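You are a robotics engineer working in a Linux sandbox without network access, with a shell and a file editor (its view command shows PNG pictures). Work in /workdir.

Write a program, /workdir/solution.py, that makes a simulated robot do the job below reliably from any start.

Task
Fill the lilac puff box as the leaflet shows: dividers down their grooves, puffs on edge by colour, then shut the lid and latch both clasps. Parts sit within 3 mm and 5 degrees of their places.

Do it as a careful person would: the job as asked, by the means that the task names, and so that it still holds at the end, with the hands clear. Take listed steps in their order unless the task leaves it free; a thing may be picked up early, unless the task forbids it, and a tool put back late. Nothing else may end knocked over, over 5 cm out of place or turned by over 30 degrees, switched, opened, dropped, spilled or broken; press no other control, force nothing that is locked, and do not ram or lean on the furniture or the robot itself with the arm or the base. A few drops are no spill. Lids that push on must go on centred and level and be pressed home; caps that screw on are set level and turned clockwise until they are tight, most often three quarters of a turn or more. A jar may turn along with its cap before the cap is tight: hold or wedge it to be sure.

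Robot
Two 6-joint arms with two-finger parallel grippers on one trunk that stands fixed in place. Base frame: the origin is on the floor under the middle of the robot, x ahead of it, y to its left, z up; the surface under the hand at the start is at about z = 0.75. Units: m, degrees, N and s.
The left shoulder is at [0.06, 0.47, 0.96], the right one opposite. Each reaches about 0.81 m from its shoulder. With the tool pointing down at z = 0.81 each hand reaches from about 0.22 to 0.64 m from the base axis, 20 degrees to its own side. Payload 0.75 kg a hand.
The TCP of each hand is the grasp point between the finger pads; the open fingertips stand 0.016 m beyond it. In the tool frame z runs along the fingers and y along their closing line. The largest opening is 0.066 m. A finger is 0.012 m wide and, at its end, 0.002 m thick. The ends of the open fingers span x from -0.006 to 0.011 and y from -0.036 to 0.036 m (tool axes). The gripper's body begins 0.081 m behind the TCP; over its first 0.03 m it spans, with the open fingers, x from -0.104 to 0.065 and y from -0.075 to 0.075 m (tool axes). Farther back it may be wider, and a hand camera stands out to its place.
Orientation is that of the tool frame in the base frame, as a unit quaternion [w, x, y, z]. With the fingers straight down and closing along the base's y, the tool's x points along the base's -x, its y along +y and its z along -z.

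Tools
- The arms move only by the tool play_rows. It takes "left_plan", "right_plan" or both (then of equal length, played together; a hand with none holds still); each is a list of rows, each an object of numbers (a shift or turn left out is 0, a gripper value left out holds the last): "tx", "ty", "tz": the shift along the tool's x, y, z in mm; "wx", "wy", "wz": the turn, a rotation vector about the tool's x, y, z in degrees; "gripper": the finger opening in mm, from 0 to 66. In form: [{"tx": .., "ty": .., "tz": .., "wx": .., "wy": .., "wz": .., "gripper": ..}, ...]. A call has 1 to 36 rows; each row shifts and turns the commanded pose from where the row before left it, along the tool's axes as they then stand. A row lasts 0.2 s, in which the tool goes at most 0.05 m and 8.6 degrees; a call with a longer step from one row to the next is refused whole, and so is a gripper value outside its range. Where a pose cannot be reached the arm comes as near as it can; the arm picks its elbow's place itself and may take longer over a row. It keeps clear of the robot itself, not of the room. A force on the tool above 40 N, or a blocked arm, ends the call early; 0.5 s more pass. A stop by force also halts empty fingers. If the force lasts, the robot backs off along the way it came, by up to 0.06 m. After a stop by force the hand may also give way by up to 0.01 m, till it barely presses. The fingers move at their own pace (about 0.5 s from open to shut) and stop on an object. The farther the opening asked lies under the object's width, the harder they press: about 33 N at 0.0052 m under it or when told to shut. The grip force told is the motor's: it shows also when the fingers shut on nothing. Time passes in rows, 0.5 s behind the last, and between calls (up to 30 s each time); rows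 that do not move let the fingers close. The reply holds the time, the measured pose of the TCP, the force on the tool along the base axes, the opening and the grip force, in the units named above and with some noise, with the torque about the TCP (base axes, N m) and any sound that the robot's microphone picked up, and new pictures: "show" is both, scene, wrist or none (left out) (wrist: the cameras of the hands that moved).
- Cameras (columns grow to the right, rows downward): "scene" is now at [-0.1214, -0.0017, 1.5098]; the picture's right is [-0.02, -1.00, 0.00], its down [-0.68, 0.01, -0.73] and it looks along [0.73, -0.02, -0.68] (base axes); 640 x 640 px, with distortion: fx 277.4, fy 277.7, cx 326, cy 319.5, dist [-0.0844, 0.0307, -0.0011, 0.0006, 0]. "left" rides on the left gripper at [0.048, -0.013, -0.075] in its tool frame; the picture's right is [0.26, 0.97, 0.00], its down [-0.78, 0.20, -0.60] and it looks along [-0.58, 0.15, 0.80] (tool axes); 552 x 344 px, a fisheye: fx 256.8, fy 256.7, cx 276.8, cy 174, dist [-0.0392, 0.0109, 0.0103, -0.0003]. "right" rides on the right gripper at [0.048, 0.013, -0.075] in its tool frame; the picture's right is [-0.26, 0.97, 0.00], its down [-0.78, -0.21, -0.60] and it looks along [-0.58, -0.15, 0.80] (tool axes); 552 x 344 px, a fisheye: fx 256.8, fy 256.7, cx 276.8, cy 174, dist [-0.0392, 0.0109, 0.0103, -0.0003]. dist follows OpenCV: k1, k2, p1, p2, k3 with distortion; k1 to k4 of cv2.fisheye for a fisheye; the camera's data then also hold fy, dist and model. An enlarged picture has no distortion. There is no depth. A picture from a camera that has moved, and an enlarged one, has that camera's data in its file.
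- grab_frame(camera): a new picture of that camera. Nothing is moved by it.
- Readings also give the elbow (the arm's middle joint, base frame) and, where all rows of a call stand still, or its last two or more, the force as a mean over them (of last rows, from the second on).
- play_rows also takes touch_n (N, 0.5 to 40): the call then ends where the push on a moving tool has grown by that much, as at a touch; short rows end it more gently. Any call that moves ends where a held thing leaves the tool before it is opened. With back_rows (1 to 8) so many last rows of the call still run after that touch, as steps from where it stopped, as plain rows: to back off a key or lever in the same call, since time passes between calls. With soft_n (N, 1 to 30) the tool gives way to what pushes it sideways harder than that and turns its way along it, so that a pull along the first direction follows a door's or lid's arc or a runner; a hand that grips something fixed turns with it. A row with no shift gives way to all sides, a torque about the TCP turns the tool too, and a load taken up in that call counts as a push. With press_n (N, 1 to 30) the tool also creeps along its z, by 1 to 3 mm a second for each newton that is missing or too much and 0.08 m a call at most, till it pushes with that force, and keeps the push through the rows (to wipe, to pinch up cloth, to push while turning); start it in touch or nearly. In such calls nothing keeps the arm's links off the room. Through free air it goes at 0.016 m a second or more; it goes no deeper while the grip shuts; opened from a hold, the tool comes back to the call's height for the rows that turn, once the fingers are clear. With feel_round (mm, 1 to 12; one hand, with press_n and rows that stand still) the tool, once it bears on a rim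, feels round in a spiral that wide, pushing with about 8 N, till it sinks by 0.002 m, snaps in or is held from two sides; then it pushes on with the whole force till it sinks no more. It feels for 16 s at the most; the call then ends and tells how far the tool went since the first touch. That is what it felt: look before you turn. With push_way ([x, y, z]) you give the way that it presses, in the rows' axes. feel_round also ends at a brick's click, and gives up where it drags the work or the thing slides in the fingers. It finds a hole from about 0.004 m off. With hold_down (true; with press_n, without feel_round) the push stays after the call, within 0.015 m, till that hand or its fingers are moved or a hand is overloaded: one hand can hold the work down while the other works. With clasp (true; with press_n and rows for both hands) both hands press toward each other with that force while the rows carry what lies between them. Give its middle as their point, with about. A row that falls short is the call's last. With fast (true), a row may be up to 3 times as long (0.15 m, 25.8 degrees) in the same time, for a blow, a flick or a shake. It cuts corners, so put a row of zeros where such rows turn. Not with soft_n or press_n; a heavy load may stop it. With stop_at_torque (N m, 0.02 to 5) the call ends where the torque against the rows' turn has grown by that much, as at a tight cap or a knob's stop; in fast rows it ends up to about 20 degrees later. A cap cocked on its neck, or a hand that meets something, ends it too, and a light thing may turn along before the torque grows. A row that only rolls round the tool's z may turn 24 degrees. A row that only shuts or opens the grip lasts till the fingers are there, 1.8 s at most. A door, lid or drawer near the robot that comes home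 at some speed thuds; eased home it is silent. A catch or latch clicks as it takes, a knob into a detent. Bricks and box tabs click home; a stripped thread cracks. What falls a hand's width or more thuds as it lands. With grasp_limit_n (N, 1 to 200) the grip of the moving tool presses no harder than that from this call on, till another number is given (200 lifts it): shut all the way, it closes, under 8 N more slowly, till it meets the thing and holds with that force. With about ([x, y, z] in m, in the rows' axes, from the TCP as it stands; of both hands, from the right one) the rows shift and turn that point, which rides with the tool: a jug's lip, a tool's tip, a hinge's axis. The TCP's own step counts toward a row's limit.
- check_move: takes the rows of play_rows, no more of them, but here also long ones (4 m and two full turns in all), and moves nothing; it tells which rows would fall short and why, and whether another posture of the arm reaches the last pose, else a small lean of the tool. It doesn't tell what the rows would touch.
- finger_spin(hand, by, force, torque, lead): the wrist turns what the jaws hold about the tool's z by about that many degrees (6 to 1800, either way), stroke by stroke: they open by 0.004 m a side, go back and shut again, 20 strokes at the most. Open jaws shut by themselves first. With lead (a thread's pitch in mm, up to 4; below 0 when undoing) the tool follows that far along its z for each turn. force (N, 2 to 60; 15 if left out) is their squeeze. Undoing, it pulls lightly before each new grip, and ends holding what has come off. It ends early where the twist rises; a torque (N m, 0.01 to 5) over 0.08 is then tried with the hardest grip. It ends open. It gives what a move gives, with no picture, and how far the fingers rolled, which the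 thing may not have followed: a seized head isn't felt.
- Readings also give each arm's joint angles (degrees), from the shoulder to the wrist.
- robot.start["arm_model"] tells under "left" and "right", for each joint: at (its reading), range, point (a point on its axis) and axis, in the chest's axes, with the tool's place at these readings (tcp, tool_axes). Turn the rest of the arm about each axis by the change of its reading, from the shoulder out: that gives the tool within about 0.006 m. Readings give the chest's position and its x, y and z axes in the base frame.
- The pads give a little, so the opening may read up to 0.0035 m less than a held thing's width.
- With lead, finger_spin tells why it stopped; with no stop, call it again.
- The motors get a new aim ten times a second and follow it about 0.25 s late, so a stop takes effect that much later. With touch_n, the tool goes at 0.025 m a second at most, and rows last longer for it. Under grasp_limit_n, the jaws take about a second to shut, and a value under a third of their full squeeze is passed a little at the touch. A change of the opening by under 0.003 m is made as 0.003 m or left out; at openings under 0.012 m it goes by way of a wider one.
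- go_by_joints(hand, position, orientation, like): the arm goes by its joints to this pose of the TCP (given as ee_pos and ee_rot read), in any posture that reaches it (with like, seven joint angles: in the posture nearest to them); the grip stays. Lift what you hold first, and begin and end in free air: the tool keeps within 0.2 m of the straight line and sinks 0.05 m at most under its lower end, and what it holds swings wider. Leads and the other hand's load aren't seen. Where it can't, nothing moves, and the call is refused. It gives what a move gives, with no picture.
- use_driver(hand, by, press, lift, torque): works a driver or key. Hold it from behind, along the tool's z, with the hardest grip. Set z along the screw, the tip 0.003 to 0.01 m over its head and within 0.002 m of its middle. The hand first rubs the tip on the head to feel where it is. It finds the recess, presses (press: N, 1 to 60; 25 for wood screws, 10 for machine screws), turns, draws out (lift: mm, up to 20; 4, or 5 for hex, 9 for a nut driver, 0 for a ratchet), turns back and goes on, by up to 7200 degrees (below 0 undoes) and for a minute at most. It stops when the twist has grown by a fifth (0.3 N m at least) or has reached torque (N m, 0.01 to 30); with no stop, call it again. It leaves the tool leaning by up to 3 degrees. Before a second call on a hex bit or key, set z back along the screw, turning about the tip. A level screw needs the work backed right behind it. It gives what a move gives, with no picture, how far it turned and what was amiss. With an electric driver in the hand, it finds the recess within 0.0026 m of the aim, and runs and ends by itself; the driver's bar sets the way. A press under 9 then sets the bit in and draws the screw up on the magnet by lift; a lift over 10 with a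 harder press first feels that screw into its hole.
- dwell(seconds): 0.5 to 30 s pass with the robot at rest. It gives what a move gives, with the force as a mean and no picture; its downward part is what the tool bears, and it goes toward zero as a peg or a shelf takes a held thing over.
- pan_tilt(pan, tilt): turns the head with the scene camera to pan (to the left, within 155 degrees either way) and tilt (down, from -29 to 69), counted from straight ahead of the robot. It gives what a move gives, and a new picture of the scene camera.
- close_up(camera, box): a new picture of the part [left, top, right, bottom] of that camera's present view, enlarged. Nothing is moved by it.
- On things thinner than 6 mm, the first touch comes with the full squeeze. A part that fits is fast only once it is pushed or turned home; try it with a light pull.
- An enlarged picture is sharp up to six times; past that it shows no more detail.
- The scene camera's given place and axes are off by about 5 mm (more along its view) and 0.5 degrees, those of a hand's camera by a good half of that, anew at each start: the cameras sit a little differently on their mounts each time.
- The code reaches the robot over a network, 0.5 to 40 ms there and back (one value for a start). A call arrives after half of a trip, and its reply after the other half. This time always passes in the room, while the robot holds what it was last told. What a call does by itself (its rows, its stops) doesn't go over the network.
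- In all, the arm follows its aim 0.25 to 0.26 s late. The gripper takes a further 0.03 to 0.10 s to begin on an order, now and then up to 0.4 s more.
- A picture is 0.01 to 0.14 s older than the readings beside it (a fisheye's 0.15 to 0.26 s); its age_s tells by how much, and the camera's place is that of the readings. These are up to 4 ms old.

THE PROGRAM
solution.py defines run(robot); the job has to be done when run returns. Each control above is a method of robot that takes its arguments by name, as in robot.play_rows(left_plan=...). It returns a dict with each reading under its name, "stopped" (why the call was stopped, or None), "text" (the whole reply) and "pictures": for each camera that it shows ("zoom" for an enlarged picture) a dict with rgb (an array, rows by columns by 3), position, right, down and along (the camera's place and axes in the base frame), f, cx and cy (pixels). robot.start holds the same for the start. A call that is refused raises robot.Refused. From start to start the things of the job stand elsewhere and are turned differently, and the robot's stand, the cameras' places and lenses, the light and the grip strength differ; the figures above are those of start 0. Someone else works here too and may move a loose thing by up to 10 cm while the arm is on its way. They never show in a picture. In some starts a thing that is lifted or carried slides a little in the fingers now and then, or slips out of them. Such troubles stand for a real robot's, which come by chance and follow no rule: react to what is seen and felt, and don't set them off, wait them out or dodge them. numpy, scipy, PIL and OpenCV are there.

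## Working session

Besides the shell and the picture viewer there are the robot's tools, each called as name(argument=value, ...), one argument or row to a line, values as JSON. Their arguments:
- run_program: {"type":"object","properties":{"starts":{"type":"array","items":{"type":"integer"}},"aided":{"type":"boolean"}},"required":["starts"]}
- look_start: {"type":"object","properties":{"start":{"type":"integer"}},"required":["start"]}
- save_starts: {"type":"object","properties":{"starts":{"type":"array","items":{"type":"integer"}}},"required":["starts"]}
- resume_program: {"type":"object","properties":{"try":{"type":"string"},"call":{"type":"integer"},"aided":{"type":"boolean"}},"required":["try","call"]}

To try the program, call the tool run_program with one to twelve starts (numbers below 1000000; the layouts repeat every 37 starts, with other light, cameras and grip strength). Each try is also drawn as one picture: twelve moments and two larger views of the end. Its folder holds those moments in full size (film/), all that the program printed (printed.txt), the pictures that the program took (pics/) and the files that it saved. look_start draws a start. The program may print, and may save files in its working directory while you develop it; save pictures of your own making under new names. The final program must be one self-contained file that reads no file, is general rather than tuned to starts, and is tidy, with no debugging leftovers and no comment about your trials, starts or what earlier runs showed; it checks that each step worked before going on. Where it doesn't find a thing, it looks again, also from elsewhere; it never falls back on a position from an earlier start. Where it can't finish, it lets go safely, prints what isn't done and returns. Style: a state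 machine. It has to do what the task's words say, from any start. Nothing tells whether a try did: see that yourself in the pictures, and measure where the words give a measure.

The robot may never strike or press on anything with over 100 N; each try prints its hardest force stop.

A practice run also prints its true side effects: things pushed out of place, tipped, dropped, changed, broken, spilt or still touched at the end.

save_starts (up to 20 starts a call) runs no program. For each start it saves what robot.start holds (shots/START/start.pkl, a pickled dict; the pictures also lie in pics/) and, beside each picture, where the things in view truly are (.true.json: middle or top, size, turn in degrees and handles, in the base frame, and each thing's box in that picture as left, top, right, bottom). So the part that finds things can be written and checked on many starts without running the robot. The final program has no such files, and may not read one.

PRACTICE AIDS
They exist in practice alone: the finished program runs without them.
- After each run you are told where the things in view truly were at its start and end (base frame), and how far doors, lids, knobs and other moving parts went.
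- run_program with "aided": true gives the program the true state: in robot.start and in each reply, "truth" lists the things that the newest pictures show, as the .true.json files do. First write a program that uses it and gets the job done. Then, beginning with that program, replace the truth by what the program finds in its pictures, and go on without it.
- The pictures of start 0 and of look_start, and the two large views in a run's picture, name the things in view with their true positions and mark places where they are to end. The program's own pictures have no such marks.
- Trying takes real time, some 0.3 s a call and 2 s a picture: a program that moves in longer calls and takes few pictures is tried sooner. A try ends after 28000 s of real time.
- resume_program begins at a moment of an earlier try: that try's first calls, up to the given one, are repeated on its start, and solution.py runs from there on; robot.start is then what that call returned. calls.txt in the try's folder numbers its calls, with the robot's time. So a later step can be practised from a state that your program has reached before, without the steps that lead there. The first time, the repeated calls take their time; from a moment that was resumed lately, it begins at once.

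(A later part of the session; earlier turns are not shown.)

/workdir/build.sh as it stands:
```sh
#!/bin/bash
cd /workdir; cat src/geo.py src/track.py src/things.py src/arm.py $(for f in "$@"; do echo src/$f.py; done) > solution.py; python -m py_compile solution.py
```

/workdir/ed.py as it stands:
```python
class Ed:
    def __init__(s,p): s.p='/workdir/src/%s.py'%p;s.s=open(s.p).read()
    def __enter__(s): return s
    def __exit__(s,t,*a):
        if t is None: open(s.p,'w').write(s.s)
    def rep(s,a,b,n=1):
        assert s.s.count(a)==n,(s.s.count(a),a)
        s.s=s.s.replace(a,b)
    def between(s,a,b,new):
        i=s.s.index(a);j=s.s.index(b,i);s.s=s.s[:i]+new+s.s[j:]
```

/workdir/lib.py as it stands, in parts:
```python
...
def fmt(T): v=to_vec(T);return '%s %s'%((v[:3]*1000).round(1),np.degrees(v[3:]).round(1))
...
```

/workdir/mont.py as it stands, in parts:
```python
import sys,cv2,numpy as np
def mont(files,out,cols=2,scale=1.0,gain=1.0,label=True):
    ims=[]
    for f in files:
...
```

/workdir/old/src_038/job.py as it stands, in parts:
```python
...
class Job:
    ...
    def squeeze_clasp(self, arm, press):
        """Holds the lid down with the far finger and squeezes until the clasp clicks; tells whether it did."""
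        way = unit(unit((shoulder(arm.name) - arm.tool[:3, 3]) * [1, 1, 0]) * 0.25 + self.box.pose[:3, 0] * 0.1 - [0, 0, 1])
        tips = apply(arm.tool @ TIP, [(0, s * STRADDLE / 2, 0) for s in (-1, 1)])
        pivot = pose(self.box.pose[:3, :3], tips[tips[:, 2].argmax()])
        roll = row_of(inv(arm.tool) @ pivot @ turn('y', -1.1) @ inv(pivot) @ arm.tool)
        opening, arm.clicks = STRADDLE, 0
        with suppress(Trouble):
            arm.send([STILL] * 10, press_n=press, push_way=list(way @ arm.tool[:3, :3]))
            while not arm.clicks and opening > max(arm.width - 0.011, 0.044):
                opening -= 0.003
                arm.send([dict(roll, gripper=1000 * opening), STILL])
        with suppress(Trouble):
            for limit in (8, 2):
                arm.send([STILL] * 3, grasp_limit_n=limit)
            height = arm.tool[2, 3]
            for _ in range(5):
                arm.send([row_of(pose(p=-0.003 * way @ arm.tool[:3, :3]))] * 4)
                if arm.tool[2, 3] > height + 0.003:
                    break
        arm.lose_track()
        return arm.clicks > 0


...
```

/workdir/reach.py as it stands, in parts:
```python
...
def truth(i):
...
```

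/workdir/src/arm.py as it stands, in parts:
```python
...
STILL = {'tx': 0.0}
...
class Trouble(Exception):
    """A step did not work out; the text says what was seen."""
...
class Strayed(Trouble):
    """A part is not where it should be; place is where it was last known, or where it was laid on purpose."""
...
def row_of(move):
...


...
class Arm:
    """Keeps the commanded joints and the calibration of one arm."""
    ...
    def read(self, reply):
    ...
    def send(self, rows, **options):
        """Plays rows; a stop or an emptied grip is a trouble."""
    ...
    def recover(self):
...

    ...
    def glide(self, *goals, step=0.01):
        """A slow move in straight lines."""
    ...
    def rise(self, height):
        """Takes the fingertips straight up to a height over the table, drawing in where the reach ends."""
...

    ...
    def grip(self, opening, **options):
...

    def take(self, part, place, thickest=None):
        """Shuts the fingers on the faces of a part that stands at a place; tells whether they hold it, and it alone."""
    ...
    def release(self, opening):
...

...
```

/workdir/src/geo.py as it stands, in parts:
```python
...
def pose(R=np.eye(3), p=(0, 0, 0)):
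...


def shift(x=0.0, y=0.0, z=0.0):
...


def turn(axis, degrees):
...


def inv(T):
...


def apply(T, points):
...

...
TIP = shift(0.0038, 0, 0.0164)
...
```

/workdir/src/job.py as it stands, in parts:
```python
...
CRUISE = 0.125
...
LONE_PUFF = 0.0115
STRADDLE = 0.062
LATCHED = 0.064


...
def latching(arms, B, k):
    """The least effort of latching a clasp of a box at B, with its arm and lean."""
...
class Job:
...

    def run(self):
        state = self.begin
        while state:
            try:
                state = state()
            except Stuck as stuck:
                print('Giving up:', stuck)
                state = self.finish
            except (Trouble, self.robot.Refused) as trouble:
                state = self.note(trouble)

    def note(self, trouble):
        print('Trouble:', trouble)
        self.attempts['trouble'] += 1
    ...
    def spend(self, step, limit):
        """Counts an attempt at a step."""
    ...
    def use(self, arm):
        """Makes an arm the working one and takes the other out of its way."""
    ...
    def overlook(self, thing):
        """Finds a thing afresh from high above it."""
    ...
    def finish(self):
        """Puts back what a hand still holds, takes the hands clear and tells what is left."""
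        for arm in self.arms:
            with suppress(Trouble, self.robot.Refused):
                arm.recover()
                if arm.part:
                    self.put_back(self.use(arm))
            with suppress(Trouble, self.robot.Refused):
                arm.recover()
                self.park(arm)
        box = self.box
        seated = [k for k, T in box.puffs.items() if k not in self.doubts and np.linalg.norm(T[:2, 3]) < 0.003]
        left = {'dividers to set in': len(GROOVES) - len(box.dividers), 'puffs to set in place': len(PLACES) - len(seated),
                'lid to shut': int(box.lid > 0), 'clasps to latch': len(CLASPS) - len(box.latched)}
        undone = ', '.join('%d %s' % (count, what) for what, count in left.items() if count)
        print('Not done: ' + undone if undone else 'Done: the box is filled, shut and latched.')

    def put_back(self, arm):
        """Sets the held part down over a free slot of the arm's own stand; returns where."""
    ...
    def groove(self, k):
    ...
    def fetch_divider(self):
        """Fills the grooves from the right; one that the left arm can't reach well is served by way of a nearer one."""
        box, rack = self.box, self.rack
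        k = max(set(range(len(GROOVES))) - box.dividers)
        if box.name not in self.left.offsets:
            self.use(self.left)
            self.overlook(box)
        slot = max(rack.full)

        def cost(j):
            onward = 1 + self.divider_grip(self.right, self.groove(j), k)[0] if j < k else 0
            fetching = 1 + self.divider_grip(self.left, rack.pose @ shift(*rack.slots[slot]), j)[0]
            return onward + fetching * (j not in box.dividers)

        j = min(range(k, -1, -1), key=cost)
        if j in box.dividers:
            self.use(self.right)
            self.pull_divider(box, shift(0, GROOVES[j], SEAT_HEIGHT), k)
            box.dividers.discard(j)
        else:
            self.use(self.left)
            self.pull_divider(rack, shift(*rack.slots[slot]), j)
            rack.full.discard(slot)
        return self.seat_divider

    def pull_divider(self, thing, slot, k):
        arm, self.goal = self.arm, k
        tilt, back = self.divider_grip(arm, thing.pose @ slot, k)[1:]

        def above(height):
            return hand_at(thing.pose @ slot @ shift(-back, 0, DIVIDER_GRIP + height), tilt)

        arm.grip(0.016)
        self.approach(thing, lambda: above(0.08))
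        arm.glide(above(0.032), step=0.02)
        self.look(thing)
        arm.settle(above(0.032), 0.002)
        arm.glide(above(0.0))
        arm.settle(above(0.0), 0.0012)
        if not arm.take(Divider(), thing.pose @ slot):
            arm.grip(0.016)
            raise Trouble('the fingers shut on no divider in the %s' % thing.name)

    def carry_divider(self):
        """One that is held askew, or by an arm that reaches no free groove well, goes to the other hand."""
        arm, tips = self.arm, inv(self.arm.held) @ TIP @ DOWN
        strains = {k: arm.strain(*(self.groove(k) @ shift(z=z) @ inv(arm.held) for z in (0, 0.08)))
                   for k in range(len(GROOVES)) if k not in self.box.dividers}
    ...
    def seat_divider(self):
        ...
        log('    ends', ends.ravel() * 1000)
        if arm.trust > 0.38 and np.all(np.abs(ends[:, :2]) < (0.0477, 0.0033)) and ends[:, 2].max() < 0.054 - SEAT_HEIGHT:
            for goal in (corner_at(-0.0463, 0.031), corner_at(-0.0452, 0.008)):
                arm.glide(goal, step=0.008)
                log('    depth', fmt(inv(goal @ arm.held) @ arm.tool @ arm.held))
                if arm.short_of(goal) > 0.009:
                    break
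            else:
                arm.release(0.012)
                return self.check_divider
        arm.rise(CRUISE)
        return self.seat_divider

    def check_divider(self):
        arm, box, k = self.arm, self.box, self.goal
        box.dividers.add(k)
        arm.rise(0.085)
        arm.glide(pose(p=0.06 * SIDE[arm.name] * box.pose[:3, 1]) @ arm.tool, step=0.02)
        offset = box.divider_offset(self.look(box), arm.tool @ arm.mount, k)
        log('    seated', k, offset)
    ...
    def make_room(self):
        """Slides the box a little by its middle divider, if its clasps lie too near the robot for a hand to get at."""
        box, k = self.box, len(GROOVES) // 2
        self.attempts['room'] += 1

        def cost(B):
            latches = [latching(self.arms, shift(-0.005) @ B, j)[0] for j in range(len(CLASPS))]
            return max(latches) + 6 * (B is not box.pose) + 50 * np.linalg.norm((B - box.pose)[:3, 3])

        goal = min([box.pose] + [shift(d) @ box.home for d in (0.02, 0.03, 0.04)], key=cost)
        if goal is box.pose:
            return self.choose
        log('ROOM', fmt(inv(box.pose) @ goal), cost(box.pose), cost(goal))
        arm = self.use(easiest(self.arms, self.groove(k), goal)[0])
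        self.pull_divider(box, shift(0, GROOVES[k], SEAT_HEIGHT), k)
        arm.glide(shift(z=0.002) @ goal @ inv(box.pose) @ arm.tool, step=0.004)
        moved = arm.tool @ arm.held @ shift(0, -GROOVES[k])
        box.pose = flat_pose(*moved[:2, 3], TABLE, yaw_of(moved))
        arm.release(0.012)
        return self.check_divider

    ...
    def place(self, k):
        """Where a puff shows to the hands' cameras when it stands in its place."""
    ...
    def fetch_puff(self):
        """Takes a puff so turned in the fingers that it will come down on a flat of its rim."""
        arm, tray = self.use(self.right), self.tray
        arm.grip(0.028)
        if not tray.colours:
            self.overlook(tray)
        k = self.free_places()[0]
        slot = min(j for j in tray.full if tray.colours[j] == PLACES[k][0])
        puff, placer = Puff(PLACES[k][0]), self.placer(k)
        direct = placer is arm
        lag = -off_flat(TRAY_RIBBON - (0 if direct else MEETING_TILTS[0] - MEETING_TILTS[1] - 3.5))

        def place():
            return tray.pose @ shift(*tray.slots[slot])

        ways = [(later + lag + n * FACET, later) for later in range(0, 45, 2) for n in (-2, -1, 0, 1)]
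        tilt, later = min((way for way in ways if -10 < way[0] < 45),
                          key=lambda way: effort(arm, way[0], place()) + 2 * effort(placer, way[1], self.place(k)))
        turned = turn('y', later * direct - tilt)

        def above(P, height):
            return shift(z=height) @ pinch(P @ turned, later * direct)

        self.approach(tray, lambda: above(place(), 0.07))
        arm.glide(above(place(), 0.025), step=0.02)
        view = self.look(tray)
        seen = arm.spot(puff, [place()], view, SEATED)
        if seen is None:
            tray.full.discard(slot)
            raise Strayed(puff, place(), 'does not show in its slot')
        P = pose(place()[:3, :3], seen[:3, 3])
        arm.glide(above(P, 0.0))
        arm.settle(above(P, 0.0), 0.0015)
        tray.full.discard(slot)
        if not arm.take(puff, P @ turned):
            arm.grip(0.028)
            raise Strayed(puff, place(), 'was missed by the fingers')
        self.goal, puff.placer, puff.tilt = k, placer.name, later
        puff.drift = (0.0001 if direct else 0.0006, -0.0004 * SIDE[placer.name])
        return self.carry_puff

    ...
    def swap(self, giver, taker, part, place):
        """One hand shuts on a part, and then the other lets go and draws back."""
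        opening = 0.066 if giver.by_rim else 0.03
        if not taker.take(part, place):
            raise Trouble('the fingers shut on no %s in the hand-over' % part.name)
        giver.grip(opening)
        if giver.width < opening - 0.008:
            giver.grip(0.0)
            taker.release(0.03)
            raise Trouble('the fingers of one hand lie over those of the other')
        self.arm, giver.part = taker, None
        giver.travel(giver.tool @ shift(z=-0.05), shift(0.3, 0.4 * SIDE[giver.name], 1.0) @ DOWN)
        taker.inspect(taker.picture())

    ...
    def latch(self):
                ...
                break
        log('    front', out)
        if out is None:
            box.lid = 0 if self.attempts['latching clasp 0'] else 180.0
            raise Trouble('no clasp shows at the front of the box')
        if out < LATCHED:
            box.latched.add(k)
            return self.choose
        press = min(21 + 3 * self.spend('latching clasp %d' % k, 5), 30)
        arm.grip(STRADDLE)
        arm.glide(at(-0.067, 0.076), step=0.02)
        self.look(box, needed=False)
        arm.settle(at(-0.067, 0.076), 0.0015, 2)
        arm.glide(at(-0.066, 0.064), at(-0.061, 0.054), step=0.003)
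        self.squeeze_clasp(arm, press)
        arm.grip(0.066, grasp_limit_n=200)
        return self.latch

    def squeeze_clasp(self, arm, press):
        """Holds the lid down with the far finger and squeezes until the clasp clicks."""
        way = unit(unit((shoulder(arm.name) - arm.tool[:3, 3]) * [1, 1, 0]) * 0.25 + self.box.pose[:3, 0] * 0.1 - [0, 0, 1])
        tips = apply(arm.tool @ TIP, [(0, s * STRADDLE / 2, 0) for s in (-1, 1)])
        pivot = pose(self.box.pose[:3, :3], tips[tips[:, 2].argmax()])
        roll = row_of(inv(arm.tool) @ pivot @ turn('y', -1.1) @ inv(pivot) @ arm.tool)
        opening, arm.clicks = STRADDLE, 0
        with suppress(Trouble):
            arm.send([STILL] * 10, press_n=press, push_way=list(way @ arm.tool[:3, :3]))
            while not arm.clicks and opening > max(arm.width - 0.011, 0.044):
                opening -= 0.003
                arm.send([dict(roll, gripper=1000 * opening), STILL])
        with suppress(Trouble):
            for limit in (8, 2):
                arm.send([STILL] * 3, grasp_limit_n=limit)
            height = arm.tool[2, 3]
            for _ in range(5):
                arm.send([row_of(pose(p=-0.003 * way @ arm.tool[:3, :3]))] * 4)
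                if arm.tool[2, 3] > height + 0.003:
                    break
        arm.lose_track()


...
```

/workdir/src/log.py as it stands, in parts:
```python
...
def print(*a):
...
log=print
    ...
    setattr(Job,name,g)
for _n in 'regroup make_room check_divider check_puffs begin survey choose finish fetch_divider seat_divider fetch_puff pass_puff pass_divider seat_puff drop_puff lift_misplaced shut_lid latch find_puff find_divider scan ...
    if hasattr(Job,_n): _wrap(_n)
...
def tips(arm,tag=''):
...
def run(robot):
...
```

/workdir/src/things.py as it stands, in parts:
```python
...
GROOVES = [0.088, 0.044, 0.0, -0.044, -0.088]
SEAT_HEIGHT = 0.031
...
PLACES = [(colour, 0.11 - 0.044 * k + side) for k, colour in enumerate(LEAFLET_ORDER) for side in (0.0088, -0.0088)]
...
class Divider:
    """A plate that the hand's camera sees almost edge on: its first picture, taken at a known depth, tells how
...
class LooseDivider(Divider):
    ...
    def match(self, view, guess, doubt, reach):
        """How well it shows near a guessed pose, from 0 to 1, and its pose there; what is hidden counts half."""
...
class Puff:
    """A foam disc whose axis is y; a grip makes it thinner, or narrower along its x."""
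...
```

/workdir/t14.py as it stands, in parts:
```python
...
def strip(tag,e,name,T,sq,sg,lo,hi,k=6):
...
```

```bash
cd /workdir && cat > t73.py <<'E'
import glob,re,sys,numpy as np
rows=[]
for f in sorted(sum([glob.glob('runs/%s_*/out.txt'%a) for a in sys.argv[1:]],[])):
    L=open(f).read().split('\n');prev=None;seg=[]
    for l in L:
        m=re.match(r'TRACE (latch|finish|shut_lid) box \[ *(-?\d+)\. +(-?\d+)\..*div (\S+) puffs (.*) mean (\S+)',l)
        if m:
            cur=(int(m[2]),int(m[3]),float(m[6])-float(m[4]))
            t=[re.match(r' +(\S*) *near \[ *(\S+) +(\S+) +(\S+) *\] far \[ *(\S+) +(\S+) +(\S+) *\] al (\S+) w (\S+) (\S+) F \[ *(\S+) +(\S+) +(\S+) *\]',s) for s in seg]
            idx=[i for i,x in enumerate(t) if x and x[1]=='P']
            if prev and idx:
                i=idx[0];b=[x for x in t[:i] if x][-1];sq=[x for x in t[i+1:] if x and x[1]]
                arm=[s for s in seg if s.startswith('LATCH')][0].split()
                print(f[5:-8].replace('_start','/'),arm[1],arm[2][0],arm[3],'box %3d %3d'%(cur[0]-prev[0],cur[1]-prev[1]),'dP %5.1f'%(cur[2]-prev[2]),'drift %4.0f %3.0f'%(float(t[i][5])-float(b[5]),float(t[i][6])-float(b[6])),'click' if any('click' in s for s in seg) else 'NO   ',' '.join('%.0f/%.0f'%(float(x[9]),float(x[10])) for x in [t[i]]+sq),'z %s'%(sq[-1][4] if sq else ''))
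            prev=cur;seg=[]
        else: seg.append(l)
E
python t73.py 042 049 052 053 055
```

```text
042/11 0 l 10 box   2   1 dP   0.0 drift    2  -2 click 62/1 61/5 61/12 59/15 z 52.9
042/11 1 r 10 box   7   5 dP   0.0 drift   13   6 click 63/2 62/6 60/12 z 49.4
042/15 0 l 10 box   9  -8 dP   0.0 drift   12  -5 click 63/3 62/8 60/15 z 49.6
042/15 1 r 10 box   3   3 dP   0.4 drift    2   3 click 62/1 62/7 60/13 z 52.5
042/16 0 l 10 box   8  -8 dP  -0.1 drift   12  -5 click 63/4 62/9 61/15 z 50.1
042/16 1 r 10 box   6   4 dP   0.1 drift    4   6 click 63/2 62/10 58/8 z 52.1
042/19 0 l 10 box   9  -8 dP   0.1 drift   12  -6 click 63/3 62/11 61/16 z 49.1
042/19 1 r 10 box   4   4 dP   0.1 drift    3   4 click 63/2 61/8 60/13 z 52.2
042/21 0 l 10 box   5  -2 dP  -0.0 drift   15  -4 click 62/0 60/5 59/10 z 49.9
042/21 1 l 10 box   7  -6 dP   0.1 drift    9  -7 click 62/3 62/7 60/13 z 50.6
042/22 0 l 10 box   3   1 dP   0.1 drift    4  -4 click 63/1 61/8 60/11 z 51.9
042/22 1 r 10 box   6   5 dP  -0.5 drift   10   7 click 63/2 62/8 60/14 z 50.6
042/24 0 l 10 box   3  -2 dP  -0.1 drift    2  -2 click 63/2 62/9 60/14 57/14 z 52.7
042/24 1 r 10 box   6   4 dP   0.1 drift   10   5 click 63/2 61/8 60/14 z 50.5
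042/29 0 l 10 box   2   2 dP   0.3 drift    2  -3 click 63/2 62/10 60/14 57/14 z 52.3
042/29 1 r 10 box   7   7 dP  -0.6 drift   13   4 click 62/2 61/6 59/10 z 49.
042/31 0 l 10 box   8  -3 dP  -0.4 drift   13  -4 click 63/2 61/7 60/13 z 48.9
042/31 1 l 10 box   8  -6 dP  -0.1 drift   11  -6 click 62/2 62/7 60/13 z 49.6
042/31 1 l 10 box  12  -8 dP  -0.2 drift   10  -6 NO    62/3 62/13 60/16 57/12 55/15 52/17 50/19 z 49.3
042/32 0 l 10 box   7  -3 dP   0.1 drift   11  -7 click 64/3 63/9 61/12 z 50.4
042/32 1 r 10 box   5   5 dP  -0.3 drift    5   5 click 62/1 61/4 60/10 58/11 z 51.8
042/4 0 l 10 box   8  -8 dP   0.0 drift   12  -6 click 63/3 62/6 61/13 z 50.1
042/4 1 r 10 box   5   3 dP  -0.4 drift    3   4 click 63/2 62/8 61/12 58/13 z 52.4
049/202 0 l 10 box  10  -6 dP  -0.0 drift   13  -7 click 63/4 62/8 61/13 z 49.1
049/202 1 r 10 box   7   6 dP   0.0 drift    8   6 click 63/2 61/8 60/11 z 51.5
049/215 0 l 10 box  11  -9 dP  -1.4 drift    9  -9 click 63/3 62/11 61/15 55/8 z 51.4
049/215 1 r 10 box  10   8 dP   0.1 drift   11   6 click 63/3 62/9 60/14 z 50.3
049/227 0 l 10 box   7  -2 dP  -0.1 drift   11  -8 click 63/3 62/9 60/15 z 49.6
049/227 1 r 10 box   5   3 dP   0.1 drift    9   4 click 63/2 61/7 60/13 z 50.3
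049/23 0 l 10 box   9  -7 dP   0.2 drift   13  -3 click 63/3 62/8 61/12 z 49.3
049/23 1 r 10 box   6  -1 dP  -0.4 drift    2   2 NO    63/2 61/6 60/12 57/10 54/10 51/11 49/13 z 53.5
049/23 1 r 10 box   7   1 dP  -0.0 drift    3   4 NO    63/3 62/8 62/13 59/13 56/15 54/15 52/21 z 52.3
049/23 1 r 10 box   6   4 dP  -0.4 drift    4   5 click 63/3 63/10 61/14 60/22 z 51.8
049/242 0 l 10 box   7  -5 dP   0.1 drift   12  -7 click 63/3 61/7 60/14 z 49.9
049/242 1 r 10 box   6   6 dP   0.2 drift    6   6 click 63/2 61/7 60/14 z 51.9
049/25 0 l 10 box  13  -6 dP  -0.7 drift   14  -6 click 63/3 61/7 61/14 z 49.1
049/25 1 l 10 box  10  -8 dP   0.1 drift   10  -8 click 63/3 61/6 60/13 z 49.9
049/282 0 l 10 box   8  -5 dP   0.0 drift   13  -4 click 63/3 61/7 60/14 z 49.4
049/282 1 r 10 box   3   1 dP  -0.5 drift    2   3 click 63/1 60/4 60/10 57/12 z 52.9
049/295 0 l 10 box   9  -7 dP  -0.4 drift   10  -7 click 63/3 61/7 60/14 z 50.8
049/295 1 r 10 box   7   7 dP  -0.1 drift    8   8 click 63/2 61/8 60/12 z 51.3
049/298 0 l 10 box   8  -8 dP   0.1 drift   11  -6 click 63/3 61/8 60/13 z 49.8
049/298 1 r 10 box   9   7 dP  -1.0 drift    6   8 click 63/2 62/10 60/14 56/9 z 51.9
049/33 0 l 10 box  10  -4 dP  -0.1 drift   12  -5 click 63/3 61/7 61/15 z 49.7
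049/33 1 l 10 box   9  -6 dP  -0.1 drift    9  -7 click 63/2 62/11 61/12 58/16 z 50.3
049/34 0 l 10 box   7  -2 dP   0.1 drift   14  -4 click 62/0 61/5 59/10 z 50.
049/34 1 r 10 box   8   4 dP  -0.3 drift    7  10 click 63/2 62/9 61/13 58/15 z 51.
049/36 0 l 10 box   8  -8 dP  -0.3 drift    9  -8 click 63/2 62/11 60/14 z 50.8
049/36 1 r 10 box  11   9 dP  -1.0 drift    8   8 click 63/3 62/11 60/14 55/8 z 51.7
052/19 0 l 10 box  11  -9 dP  -0.1 drift   13  -6 click 63/4 62/7 60/16 z 49.8
052/19 1 r 10 box   4   4 dP   0.0 drift    3   6 click 63/2 61/8 60/13 z 52.1
052/21 0 l 10 box   9  -3 dP   0.6 drift   13  -4 click 62/1 60/5 59/10 z 49.5
052/21 1 l 10 box   8  -8 dP  -0.2 drift   12  -8 click 62/2 61/6 59/10 z 50.7
052/24 0 l 10 box  11  -9 dP  -0.6 drift    8  -8 click 63/3 62/10 61/17 60/0 z 53.4
052/24 1 r 10 box   5   5 dP  -0.2 drift    8   6 click 62/2 62/8 60/14 z 51.2
052/7 0 l 10 box   7  -6 dP  -0.3 drift   11  -5 click 62/2 61/4 60/12 z 49.8
052/7 1 r 10 box   4   1 dP  -0.1 drift    3   4 click 62/2 61/5 61/14 58/15 z 52.6
053/0 0 l 10 box   8  -4 dP   0.3 drift   10  -7 click 62/2 61/8 60/13 z 49.7
053/0 1 r 10 box   8   7 dP  -0.4 drift    7   9 click 62/2 60/5 60/13 58/16 55/16 z 51.6
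053/19 0 l 10 box   9  -7 dP  -0.4 drift   12  -6 click 63/4 62/9 60/14 z 49.6
053/19 0 l 10 box  14 -10 dP  -0.7 drift   15  -7 NO    63/3 63/10 62/0 z 50.5
053/19 1 r 10 box   3   2 dP  -0.2 drift    2   3 click 63/2 61/9 60/13 z 52.3
053/7 0 l 10 box   8  -6 dP   0.1 drift   11  -6 click 62/2 61/5 60/10 z 49.7
053/7 1 r 10 box   3   0 dP  -0.5 drift    3   3 click 62/1 62/6 60/12 58/13 z 52.7
055/306 0 l 10 box   8  -8 dP  -0.1 drift   12  -5 click 63/3 62/8 60/14 z 49.9
055/306 1 r 10 box  15   8 dP  -1.7 drift    8   8 NO    63/3 62/10 58/7 57/11 55/14 50/9 48/12 z 52.2
055/306 1 r 10 box   8   6 dP   0.0 drift    7   8 click 63/3 63/10 60/13 58/13 z 50.9
```

```bash
cd /workdir && python - <<'E'
from ed import Ed
with Ed('job') as e:
    e.rep('''    def run(self):
        state = self.begin
        while state:
            try:
                state = state()
            except Stuck as stuck:
                print('Giving up:', stuck)
                state = self.finish
            except (Trouble, self.robot.Refused) as trouble:
                state = self.note(trouble)
''','''    def run(self):
        """Whatever goes wrong in a state, the hands regroup and the next step is chosen afresh."""
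        state = self.begin
        while state != self.finish:
            try:
                state = state()
            except Stuck as stuck:
                print('Giving up:', stuck)
                state = self.finish
            except Exception as trouble:
                state = self.note(trouble)
        self.finish()
''')
    e.rep('''            with suppress(Trouble, self.robot.Refused):
                arm.recover()
                if arm.part:
                    self.put_back(self.use(arm))
''','''            with suppress(Trouble, self.robot.Refused):
                arm.recover()
                if arm.part:
                    self.put_back(self.use(arm))
''')
    e.rep('''            self.overlook(box)
        slot = max(rack.full)
''','''            self.overlook(box)
        if not rack.full:
            raise Strayed(Divider(), rack.pose @ shift(*rack.slots[0]), 'is missing from the rack')
        slot = max(rack.full)
''')
    e.rep('''            self.use(self.right)
            self.pull_divider(box, shift(0, GROOVES[j], SEAT_HEIGHT), k)
            box.dividers.discard(j)
        else:
            self.use(self.left)
            self.pull_divider(rack, shift(*rack.slots[slot]), j)
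            rack.full.discard(slot)
        return self.seat_divider

    def pull_divider(self, thing, slot, k):
        arm, self.goal = self.arm, k
        tilt, back''','''            self.use(self.right)
            self.pull_divider(box, j, k)
        else:
            self.use(self.left)
            self.pull_divider(rack, slot, j)
        return self.seat_divider

    def pull_divider(self, thing, j, k):
        """Grips the divider in a slot of the rack or a groove of the box; one that is missed twice has strayed."""
        arm, self.goal = self.arm, k
        if thing is self.rack:
            slot, filled = shift(*thing.slots[j]), thing.full
        else:
            slot, filled = shift(0, GROOVES[j], SEAT_HEIGHT), thing.dividers
        tilt, back''')
    e.rep('''        if not arm.take(Divider(), thing.pose @ slot):
            arm.grip(0.016)
            raise Trouble('the fingers shut on no divider in the %s' % thing.name)
''','''        if not arm.take(Divider(), thing.pose @ slot):
            arm.grip(0.016)
            if self.spend('taking divider %d from the %s' % (j, thing.name), 6) % 2:
                raise Trouble('the fingers shut on no divider in the %s' % thing.name)
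            filled.discard(j)
            raise Strayed(Divider(), thing.pose @ slot, 'was missed by the fingers again')
        filled.discard(j)
''')
    e.rep('''            else:
                arm.release(0.012)
                return self.check_divider
        arm.rise(CRUISE)
        return self.seat_divider

    def check_divider(self):
        arm, box, k = self.arm, self.box, self.goal
        box.dividers.add(k)
        arm.rise(0.085)
''','''            else:
                return self.leave_divider
        arm.rise(CRUISE)
        return self.seat_divider

    def leave_divider(self):
        """Lets go, and looks whether the divider stands down in its groove."""
        arm, box, k = self.arm, self.box, self.goal
        box.dividers.add(k)
        arm.release(0.012)
        arm.rise(0.085)
''')
    e.rep('''        self.pull_divider(box, shift(0, GROOVES[k], SEAT_HEIGHT), k)
        arm.glide(shift(z=0.002)''','''        self.pull_divider(box, k, k)
        arm.glide(shift(z=0.002)''')
    e.rep('''        arm.release(0.012)
        return self.check_divider
''','''        return self.leave_divider
''')
    e.rep('''        slot = min(j for j in tray.full if tray.colours[j] == PLACES[k][0])
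        puff, placer = Puff(PLACES[k][0]), self.placer(k)
''','''        puff, placer = Puff(PLACES[k][0]), self.placer(k)
        slot = min((j for j in tray.full if tray.colours[j] == puff.colour), default=None)
        if slot is None:
            raise Strayed(puff, tray.pose @ shift(z=SEAT_HEIGHT), 'is missing from the tray')
''')
    e.rep('''        tray.full.discard(slot)
        if not arm.take(puff, P @ turned):
            arm.grip(0.028)
            raise Strayed(puff, place(), 'was missed by the fingers')
''','''        if not arm.take(puff, P @ turned):
            arm.grip(0.028)
            tray.full.discard(slot)
            raise Strayed(puff, place(), 'was missed by the fingers')
        tray.full.discard(slot)
''')
    e.rep('''        giver.grip(opening)
        if giver.width < opening - 0.008:
            giver.grip(0.0)
            taker.release(0.03)
            raise Trouble('the fingers of one hand lie over those of the other')
        self.arm, giver.part = taker, None
''','''        given = giver.part
        giver.release(opening)
        if giver.width < opening - 0.008:
            giver.grip(0.0)
            giver.part = given
            taker.release(0.03)
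            raise Trouble('the fingers of one hand lie over those of the other')
        self.arm = taker
''')
    e.rep('''        press = min(21 + 3 * self.spend('latching clasp %d' % k, 5), 30)
''','''        press = 28 if self.spend('latching clasp %d' % k, 5) == 1 else 30
''')
    e.rep('''        """Holds the lid down with the far finger and squeezes until the clasp clicks."""
''','''        """Holds the lid down with the far finger and squeezes until the clasp clicks;
        the hand rolls about that finger, to keep the near one low on the clasp, where it has the most leverage."""
''')
    e.rep('''        tips = apply(arm.tool @ TIP, [(0, s * STRADDLE / 2, 0) for s in (-1, 1)])
        pivot = pose(self.box.pose[:3, :3], tips[tips[:, 2].argmax()])
        roll = row_of(inv(arm.tool) @ pivot @ turn('y', -1.1) @ inv(pivot) @ arm.tool)
        opening, arm.clicks = STRADDLE, 0
''','''        opening, arm.clicks = STRADDLE, 0

        def roll():
            near, far = sorted(apply(arm.tool @ TIP, [(0, s * arm.width / 2, 0) for s in (-1, 1)]), key=lambda tip: tip[2])
            angle = np.clip(np.degrees((UNDER_LID - far[2] + near[2]) / arm.width), 0, 2.5)
            pivot = pose(self.box.pose[:3, :3], far)
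            return row_of(inv(arm.tool) @ pivot @ turn('y', -angle) @ inv(pivot) @ arm.tool)

''')
    e.rep("arm.send([dict(roll, gripper=1000 * opening), STILL])","arm.send([dict(roll(), gripper=1000 * opening), STILL])")
    e.rep("STRADDLE = 0.062\n","STRADDLE = 0.062\nUNDER_LID = 0.0245\n")
s=open('src/log.py').read().replace('check_divider','leave_divider');open('src/log.py','w').write(s)
E
grep -n "check_divider" src/job.py src/p*.py; cat > res.sh <<'E'
#!/bin/bash
# ./res.sh run_folder state [nth]  -> src/r1.py, builds; prints the call
cd /workdir; python - "$@" <<'P'
import sys
L=[l for l in open('runs/%s/states.txt'%sys.argv[1]) if l.split(',')[1].strip()=="'%s'"%sys.argv[2]]
l=L[int(sys.argv[3]) if len(sys.argv)>3 else 0];open('src/r1.py','w').write('RESUME='+l);print('call',l.split(',')[0][1:])
P
./build.sh job log r1
E
chmod +x res.sh; ./res.sh 055_start306 latch; grep -h ROOM runs/0[45]*/out.txt | cut -c1-100 | sort | uniq | head; grep -l ROOM runs/0[45]*/out.txt
```

```text
call 657
ROOM [33.1 -8.5  0. ] [ 0.   0.  -0.6] 23.90808098831337 9.710935087872754
ROOM [33.6 -9.7  0. ] [ 0.   0.  -0.1] 24.622650183622444 9.748044111969538
runs/052_start13/out.txt
runs/053_start13/out.txt
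```

resume_program(
  try="055_start306",
  call=657,
  aided=true,
)

```text
start 306: the program ran to its end; ended at 1021 s after 61 calls; force stops 0; side effects: none; picture: runs/056_start306/film.png
truly, at the start (base frame, m): lilac puff box middle [0.471, -0.008, 0.779], turned -100.0 degrees; divider middle [0.43, 0.356, 0.785], turned -97.0 degrees; divider middle [0.426, 0.318, 0.785], turned -97.0 degrees; divider middle [0.421, 0.28, 0.785], turned -97.0 degrees; divider middle [0.417, 0.243, 0.785], turned -97.0 degrees; divider middle [0.412, 0.205, 0.785], turned -97.0 degrees; brown cushion puff middle [0.381, -0.271, 0.785], turned 10.0 degrees; brown cushion puff middle [0.487, -0.411, 0.785], turned 10.0 degrees; purple cushion puff middle [0.32, -0.388, 0.785], turned 10.0 degrees; purple cushion puff middle [0.469, -0.308, 0.785], turned 10.0 degrees; pink cushion puff middle [0.408, -0.425, 0.785], turned 10.0 degrees; pink cushion puff middle [0.302, -0.285, 0.785], turned 10.0 degrees; yellow cushion puff middle [0.39, -0.322, 0.785], turned 10.0 degrees; yellow cushion puff middle [0.478, -0.36, 0.785], turned 10.0 degrees; green cushion puff middle [0.311, -0.336, 0.785], turned 10.0 degrees; green cushion puff middle [0.399, -0.374, 0.785], turned 10.0 degrees
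truly, at the end (base frame, m): lilac puff box middle [0.482, -0.007, 0.779], turned -106.0 degrees; divider middle [0.508, 0.076, 0.781], turned -106.0 degrees; divider middle [0.496, 0.035, 0.781], turned -106.0 degrees; divider middle [0.484, -0.008, 0.781], turned -106.0 degrees; divider middle [0.472, -0.05, 0.781], turned -106.0 degrees; divider middle [0.46, -0.091, 0.781], turned -106.0 degrees; brown cushion puff middle [0.509, 0.089, 0.781], turned -16.0 degrees; brown cushion puff middle [0.514, 0.106, 0.781], turned -16.0 degrees; purple cushion puff middle [0.499, 0.048, 0.781], turned -16.0 degrees; purple cushion puff middle [0.503, 0.064, 0.781], turned -16.0 degrees; pink cushion puff middle [0.492, 0.022, 0.781], turned -16.0 degrees; pink cushion puff middle [0.487, 0.005, 0.781], turned -16.0 degrees; yellow cushion puff middle [0.48, -0.02, 0.781], turned -16.0 degrees; yellow cushion puff middle [0.475, -0.037, 0.781], turned -16.0 degrees; green cushion puff middle [0.467, -0.063, 0.781], turned -17.0 degrees; green cushion puff middle [0.462, -0.079, 0.781], turned -17.0 degrees
Done: the box is filled, shut and latched.
Done score: n 15 worst P1 3.0 P0 2.8 P2 1.6 yaw 1
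```

```bash
cd /workdir && python t73.py 056; grep -E "^TRACE|^TRUE" runs/056_start306/out.txt; sed -n '/LATCH 1/,$p' runs/056_start306/out.txt | grep -E "near|click" | head -12 | cut -c1-130
```

```text
056/306 0 l 10 box  12 -11 dP  -1.2 drift   13  -6 click 63/2 62/8 61/16 57/13 z 50.7
056/306 1 r 10 box   9   7 dP   0.0 drift    8  10 click 63/3 61/7 60/12 58/16 55/16 z 50.8
TRACE latch box [461.  -3. 779.] -14.4 tilt 0 div 0.4 puffs -0 -1 1 1 1 1 1 1 0 -0 mean 0.4
TRACE latch box [473. -14. 779.] -16.8 tilt 0 div 0.0 puffs -3 -3 -2 -2 0 -1 -1 -0 -0 -1 mean -1.2
TRACE latch box [473. -14. 779.] -16.8 tilt 0 div 0.0 puffs -3 -3 -2 -2 0 -1 -1 -0 -0 -1 mean -1.2
TRACE latch box [482.  -7. 779.] -16.0 tilt 0 div -0.0 puffs -2 -3 -1 -1 -0 -1 -0 -1 -1 -2 mean -1.2
TRACE finish box [482.  -7. 779.] -16.0 tilt 0 div -0.0 puffs -2 -3 -1 -1 -0 -1 -0 -1 -1 -2 mean -1.2
TRUE mean of dividers [-0.01 -0.03  0.  ]
TRUE D0 [ 0. -1.  0.] -0 0
TRUE D1 [-0.2  0.2  0. ] -0 0
TRUE D2 [ 0.1 -0.4  0. ] -0 0
TRUE D3 [ 0.1 -0.1  0. ] -0 0
TRUE D4 [-0.1  1.2  0. ] -0 0
TRUE P0 [-2.4 -1.3  0. ] -0 90
TRUE P1 [-2.6 -1.5  0. ] -0 90
TRUE P2 [-1.5 -0.7  0. ] -0 90
TRUE P3 [-0.9  0.4  0. ] -0 90
TRUE P4 [-0.5 -0.2  0. ] -0 90
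TRUE P5 [-0.6 -0.3  0. ] -0 90
TRUE P6 [-0.4  0.2  0. ] -0 90
TRUE P7 [-0.6  0.   0. ] -0 90
TRUE P8 [-1.1 -0.8  0. ] -1 90
TRUE P9 [-1.5  0.1  0. ] -1 90
     near [-67.6 -78.   77.2] far [ -8.5 -78.   96.1] al 17.8 w 62.0 0.0 F [0.4 1.3 3.4]
     near [-67.3 -77.6  76. ] far [ -8.3 -77.9  95.1] al 18.0 w 62.0 0.1 F [ 3.6 10.7 -2.9]
     near [-62.4 -77.3  55.7] far [ -3.4 -77.4  74.8] al 18.0 w 62.0 0.0 F [-4.7 -8.6  3.5]
    P near [-54.8 -67.   52.2] far [  4.4 -67.4  74.1] al 20.3 w 63.1 3.2 F [-4.3 -4.7 21. ]
    59.0 near [-53.6 -65.9  50.6] far [  3.  -66.3  74.5] al 22.9 w 61.4 6.7 F [-2.8 -3.8 30.5]
    55.9 near [-53.3 -65.7  50.6] far [  2.1 -65.9  74.2] al 23.1 w 60.2 12.3 F [-5.6 -5.2 31.2]
    52.9 near [-51.2 -65.1  50.5] far [  1.4 -65.5  74.4] al 24.4 w 57.7 15.8 F [-4.4 -5.9 29.1]
  heard click
    49.9 near [-50.8 -64.5  50.8] far [ -0.9 -64.5  73.9] al 24.9 w 55.0 16.0 F [-5.4 -7.9 27.8]
     near [-50.9 -64.4  50.7] far [ -0.7 -64.4  74. ] al 24.9 w 55.3 10.2 F [-5.  -6.9 27.8]
     near [-51.  -64.2  50.5] far [ -0.6 -64.2  74. ] al 25.0 w 55.6 4.3 F [-4.8 -5.3 27.4]
     near [-51.5 -64.8  50.9] far [ -1.  -64.3  74.2] al 24.8 w 55.6 3.8 F [-3.3 -5.2 16.8]
```

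```bash
cd /workdir && cp src/job.py old/job_056.py && python - <<'E'
from ed import Ed
with Ed('job') as e:
    e.rep('''        opening, arm.clicks = STRADDLE, 0

''','''        arm.clicks = 0

''')
    e.rep('''            while not arm.clicks and opening > max(arm.width - 0.011, 0.044):
                opening -= 0.003
                arm.send([dict(roll(), gripper=1000 * opening), STILL])
''','''            for limit in np.arange(4, 25, 1.5):
                arm.send([dict(roll(), gripper=1000 * arm.width - limit / 3 - 1), STILL], grasp_limit_n=float(limit))
                if arm.clicks or arm.width < 0.048:
                    break
''')
E
./res.sh 055_start306 latch
```

```text
call 657
```

resume_program(
  try="055_start306",
  call=657,
  aided=true,
)

```text
start 306: the program ran to its end; ended at 1042 s after 71 calls; force stops 0; side effects: none; picture: runs/057_start306/film.png
truly, at the start (base frame, m): lilac puff box middle [0.471, -0.008, 0.779], turned -100.0 degrees; divider middle [0.43, 0.356, 0.785], turned -97.0 degrees; divider middle [0.426, 0.318, 0.785], turned -97.0 degrees; divider middle [0.421, 0.28, 0.785], turned -97.0 degrees; divider middle [0.417, 0.243, 0.785], turned -97.0 degrees; divider middle [0.412, 0.205, 0.785], turned -97.0 degrees; brown cushion puff middle [0.381, -0.271, 0.785], turned 10.0 degrees; brown cushion puff middle [0.487, -0.411, 0.785], turned 10.0 degrees; purple cushion puff middle [0.32, -0.388, 0.785], turned 10.0 degrees; purple cushion puff middle [0.469, -0.308, 0.785], turned 10.0 degrees; pink cushion puff middle [0.408, -0.425, 0.785], turned 10.0 degrees; pink cushion puff middle [0.302, -0.285, 0.785], turned 10.0 degrees; yellow cushion puff middle [0.39, -0.322, 0.785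], turned 10.0 degrees; yellow cushion puff middle [0.478, -0.36, 0.785], turned 10.0 degrees; green cushion puff middle [0.311, -0.336, 0.785], turned 10.0 degrees; green cushion puff middle [0.399, -0.374, 0.785], turned 10.0 degrees
truly, at the end (base frame, m): lilac puff box middle [0.483, -0.005, 0.779], turned -106.0 degrees; divider middle [0.509, 0.078, 0.781], turned -106.0 degrees; divider middle [0.497, 0.037, 0.781], turned -106.0 degrees; divider middle [0.486, -0.006, 0.781], turned -106.0 degrees; divider middle [0.473, -0.048, 0.781], turned -106.0 degrees; divider middle [0.462, -0.09, 0.781], turned -106.0 degrees; brown cushion puff middle [0.511, 0.091, 0.781], turned -15.0 degrees; brown cushion puff middle [0.516, 0.107, 0.781], turned -16.0 degrees; purple cushion puff middle [0.501, 0.05, 0.781], turned -15.0 degrees; purple cushion puff middle [0.505, 0.066, 0.781], turned -15.0 degrees; pink cushion puff middle [0.494, 0.024, 0.781], turned -16.0 degrees; pink cushion puff middle [0.489, 0.007, 0.781], turned -16.0 degrees; yellow cushion puff middle [0.482, -0.018, 0.781], turned -15.0 degrees; yellow cushion puff middle [0.477, -0.035, 0.781], turned -16.0 degrees; green cushion puff middle [0.47, -0.061, 0.781], turned -16.0 degrees; green cushion puff middle [0.464, -0.077, 0.781], turned -16.0 degrees
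Done: the box is filled, shut and latched.
Done score: n 15 worst P0 2.1 P1 1.6 P9 1.2 yaw 1
```

```bash
cd /workdir && python t73.py 057; grep -E "^TRACE" runs/057_start306/out.txt | uniq
```

```text
057/306 0 l 10 box  11 -10 dP  -0.5 drift   12  -5 click 63/2 62/9 61/6 61/6 61/10 61/9 60/11 60/11 z 49.2
057/306 1 r 10 box  11   8 dP   0.1 drift    8   9 click 63/3 63/3 60/5 59/5 57/6 56/8 55/10 55/12 54/15 54/14 54/16 53/17 z 49.7
TRACE latch box [461.  -3. 779.] -14.4 tilt 0 div 0.4 puffs -0 -1 1 1 1 1 1 1 0 -0 mean 0.4
TRACE latch box [472. -13. 779.] -16.3 tilt 0 div 0.4 puffs -1 -1 0 -0 0 0 1 1 0 -1 mean -0.1
TRACE latch box [483.  -5. 779.] -15.7 tilt 0 div 0.4 puffs -1 -1 -0 0 1 0 0 0 0 -1 mean 0.0
TRACE finish box [483.  -5. 779.] -15.7 tilt 0 div 0.4 puffs -1 -1 -0 0 1 0 0 0 0 -1 mean 0.0
```

```bash
cd /workdir && sed -i 's/^UNDER_LID = 0.0245/UNDER_LID = 0.024/' src/job.py && cat lib.py | cut -c1-220; head -12 reach.py | cut -c1-200; cat runs/054_start362/printed.txt runs/054_start309/printed.txt | cut -c1-150; grep -n "def clasp_front" -A32 src/things.py
```

```text
from dev import *
for f in('geo','track','things','arm','job'):exec(open(f'/workdir/src/{f}.py').read())
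from mont import mont
np.set_printoptions(precision=2)
def logview(e,cast=None):
    rgb=e['rgb'] if 'rgb' in e else cv2.imdecode(e['jpg'],1)
    return View(dict(rgb=rgb,right=[1,0,0],down=[0,1,0],along=[0,0,1],position=[0,0,0],f=e['f'][0],cx=e['c'][0],cy=e['c'][1]),e.get('cast',cast))
def fmt(T): v=to_vec(T);return '%s %s'%((v[:3]*1000).round(1),np.degrees(v[3:]).round(1))
def fake(e):
    a=Arm.__new__(Arm);a.name=e['arm'];a.q=e['q'];a.base=e.get('base',np.eye(4));a.offset=e['offset'];a.mount=e['mount'];a.cast=e.get('cast');a.width=e['width'];a.offsets={'box':0,'rack':0,'tray':0};a.held=e.get('held0')
def log(r): return pickle.load(open(glob.glob(f'/workdir/runs/{r.rstrip("/") if r.endswith("/") else r+"*"}/log.pkl')[0],'rb'))
def zoom(v,P,r=40,s=5,lines=(),gain=None):
    u=v.pixels(P);x0,y0=int(u[0])-r,int(u[1])-r
    im=np.clip(v.rgb[:,:,::-1]*(gain or 200/v.white.max()),0,255).astype(np.uint8)
    M=np.float32([[s,0,-x0*s+(s-1)/2],[0,s,-y0*s+(s-1)/2]]);o=cv2.warpAffine(im,M,(2*r*s,2*r*s),flags=cv2.INTER_CUBIC)
    for L,c in lines:
        for p in v.pixels(L):
            q=M@[*p,1]
            if abs(q).max()<3000: cv2.circle(o,(int(q[0]*16),int(q[1]*16)),18,c,-1,cv2.LINE_AA,4)
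    return o
def scatter(x,y,cols,title='',size=(520,400)):
    im=np.full((size[1],size[0],3),255,np.uint8);x0,x1,y0,y1=x.min(),x.max(),y.min(),y.max()
    X=lambda v:int(40+(v-x0)/(x1-x0)*(size[0]-50));Y=lambda v:int(size[1]-20-(v-y0)/(y1-y0)*(size[1]-40))
    for lo,hi,ax in((x0,x1,0),(y0,y1,1)):
        st=min(s for s in(.001,.002,.005,.01,.02,.05,.1,.2,.5,1,2,5,10,20,50) if (hi-lo)/s<9)
        for v in np.arange(np.ceil(lo/st)*st,hi,st):
            cv2.line(im,*(((X(v),0),(X(v),size[1]-15)) if ax==0 else((35,Y(v)),(size[0],Y(v)))),(220,220,220));cv2.putText(im,'%g'%round(v,3),(X(v)-12,size[1]-3) if ax==0 else(0,Y(v)),0,0.38,(0,0,0))
    for a,b,c in zip(x,y,cols): cv2.circle(im,(X(a),Y(b)),2,c,-1)
    cv2.putText(im,title,(50,12),0,0.5,(0,0,0));return im
from dev import *
exec(open('src/geo.py').read())
def truth(i):
    t=json.load(open(f'shots/{i}/pics/000_scene.true.json'))['things']
    b=[x for x in t if 'box' in x['name']][0];dv=[x for x in t if x['name']=='divider'];pf=[x for x in t if 'cushion' in x['name']]
    B=flat_pose(*b['centre'][:2],0.75,b['yaw']+90)@shift(-0.0015)
    K=flat_pose(*np.mean([x['centre'] for x in dv],0)[:2],0.75,dv[0]['yaw']+90)
    Y=flat_pose(*np.mean([x['centre'] for x in pf],0)[:2],0.75,pf[0]['yaw'])
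    return B,K,Y
def need(n,T,lim=0.592):
    for k,t in enumerate((0,10,20,30,40)):
        if wrist_reach(n,T@turn('y',-t)@DOWN)<lim: return str(k)
Trouble: no clasp shows at the front of the box
Trouble: no clasp shows at the front of the box
Done: the box is filled, shut and latched.
Trouble: the fingers shut on no purple puff in the hand-over
Trouble: the fingers shut on no purple puff in the hand-over
Done: the box is filled, shut and latched.
456:    def clasp_front(self, view, camera, y):
457-        """How far out from the box's middle a yellow clasp stands, or None if none shows."""
458-        C = inv(self.pose) @ camera
459-        rays = view.rays(np.argwhere((view.hue[..., 1] < -0.5) & (view.grey > 0.2))[:, ::-1]) @ C[:3, :3].T
460-        points = C[:3, 3] + rays * (0.046 - C[2, 3]) / rays[:, 2:]
461-        out = -points[(np.abs(points[:, 1] - y) < 0.009) & (np.abs(points[:, 0] + 0.075) < 0.025), 0]
462-        return float(np.percentile(out, 99)) if len(out) > 100 else None
463-
464-    def shut_edges(self, view, T, reach):
465-        corners = np.vstack([corners_of((-x, x), (-y, y), (z,)) for x, y, z in (
466-            (0.0506, 0.131, 0), (0.048, 0.1338, 0), (0.0502, 0.1325, 0.0715), (0.0475, 0.1353, 0.0715))])
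467-        bead = edge_points((-0.0472, -0.12, 0.0694), (-0.0472, 0.12, 0.0694), (-1, 0, 0), 0.005)
468-        plain = np.where(view.hue[..., 1] < -0.5, np.float32('nan'), view.shade)
469-        return np.vstack([find_steps(view, view.plastic, T, hull_lines(inv(T)[:3, 3], corners, 0.005), reach, 0.02),
470-                          find_steps(view, plain, T, bead, reach, 0.04), *self.divider_tops(view, T, reach)])
471-
472-    def divider_tops(self, view, T, reach):
473-        tops = [line_points((-0.036, GROOVES[k], RIM_HEIGHT), (0.036, GROOVES[k], RIM_HEIGHT), 0.012) for k in self.dividers]
474-        return [find_ridges(view, view.shade, T, np.vstack(tops), 0.0023, reach, 0.06)] if tops else []
475-
476-    def open_edges(self, view, T, reach):
477-        eye = inv(T)[:3, 3]
478-        outside = np.sum((eye - self.rim[:, :3]) * -self.rim[:, 6:9], 1)
479-        grazing = np.abs(outside) < 0.25 * (eye[2] - 0.0565)
480-        lines = np.vstack([self.rim[~grazing], moved_lines(lid_pose(self.lid), self.lid_rim)])
481-        found = [find_ridges(view, view.plastic, T, lines, 0.0035, reach, 0.015)]
482-        if grazing.any():
483-            clean = self.rim[grazing]
484-            clean[:, 6:9] *= np.where(outside[grazing] > 0, -1, 1)[:, None]
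485-            clean[:, :3] -= 0.00183 * clean[:, 6:9]
486-            found.append(find_steps(view, view.plastic, T, clean, reach, 0.012))
487-        sight = np.abs(eye - self.ribs[:, :3])
488-        ribs = self.ribs[(sight[:, 1] < 0.7 * sight[:, 0]) & (sight[:, 0] > 0.3 * sight[:, 2])]
```

```bash
cd /workdir && cat > t74.py <<'E'
from lib import *
import ast
t=open('reach.py').read().split('def need')[0].split('\n',2)[2];exec(t)
def mk(n):
    a=Arm.__new__(Arm);a.name=n;a.base=np.eye(4);return a
arms=(mk('left'),mk('right'))
for i in range(37):
    try: B=truth(i)[0]
    except Exception as e: continue
    c=[max(latching(arms,shift(d-0.005)@B,j)[0] for j in (0,1)) for d in(-0.015,0,0.01,0.02,0.03,0.04)]
    if c[0]>5: print(i,fmt(B),np.round(c,1))
E
python t74.py; tail -75 runs/054_start362/calls.txt | grep -n -E "close_up|pan_tilt" | tr '\n' ' '; ls runs/054_start362/pics/*.png | tail -14 | xargs -n1 basename | tr '\n' ' '
```

```text
13 [267.5  53.7 750. ] [ 0.  0. 10.] [43.1 31.6 21.7 16.9  6.9  2. ]
7:748 1086.6 s close_up 10:751 1090.3 s close_up 29:770 1116.3 s close_up 32:773 1119.5 s close_up 48:789 1143.0 s close_up 52:793 1154.0 s close_up 55:796 1157.6 s close_up 70:811 1180.7 s close_up 762_zoom.png 778_zoom.png 785_scene.png 786_zoom.png 789_zoom.png 791_zoom.png 806_zoom.png 809_zoom.png 829_zoom.png 832_zoom.png 848_zoom.png 852_zoom.png 855_zoom.png 871_zoom.png 
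```

```bash
cd /workdir && P=runs/054_start362/pics; ls $P/*.png | tail -22 | head -9| xargs -n1 basename | tr '\n' ' '; python mont.py v/m.jpg 3 0.55 1.0 $(ls $P/*_zoom.png | tail -18 | head -9)
```

```text
723_zoom.png 727_zoom.png 731_zoom.png 733_zoom.png 750_zoom.png 756_scene.png 757_zoom.png 760_zoom.png 762_zoom.png 
```

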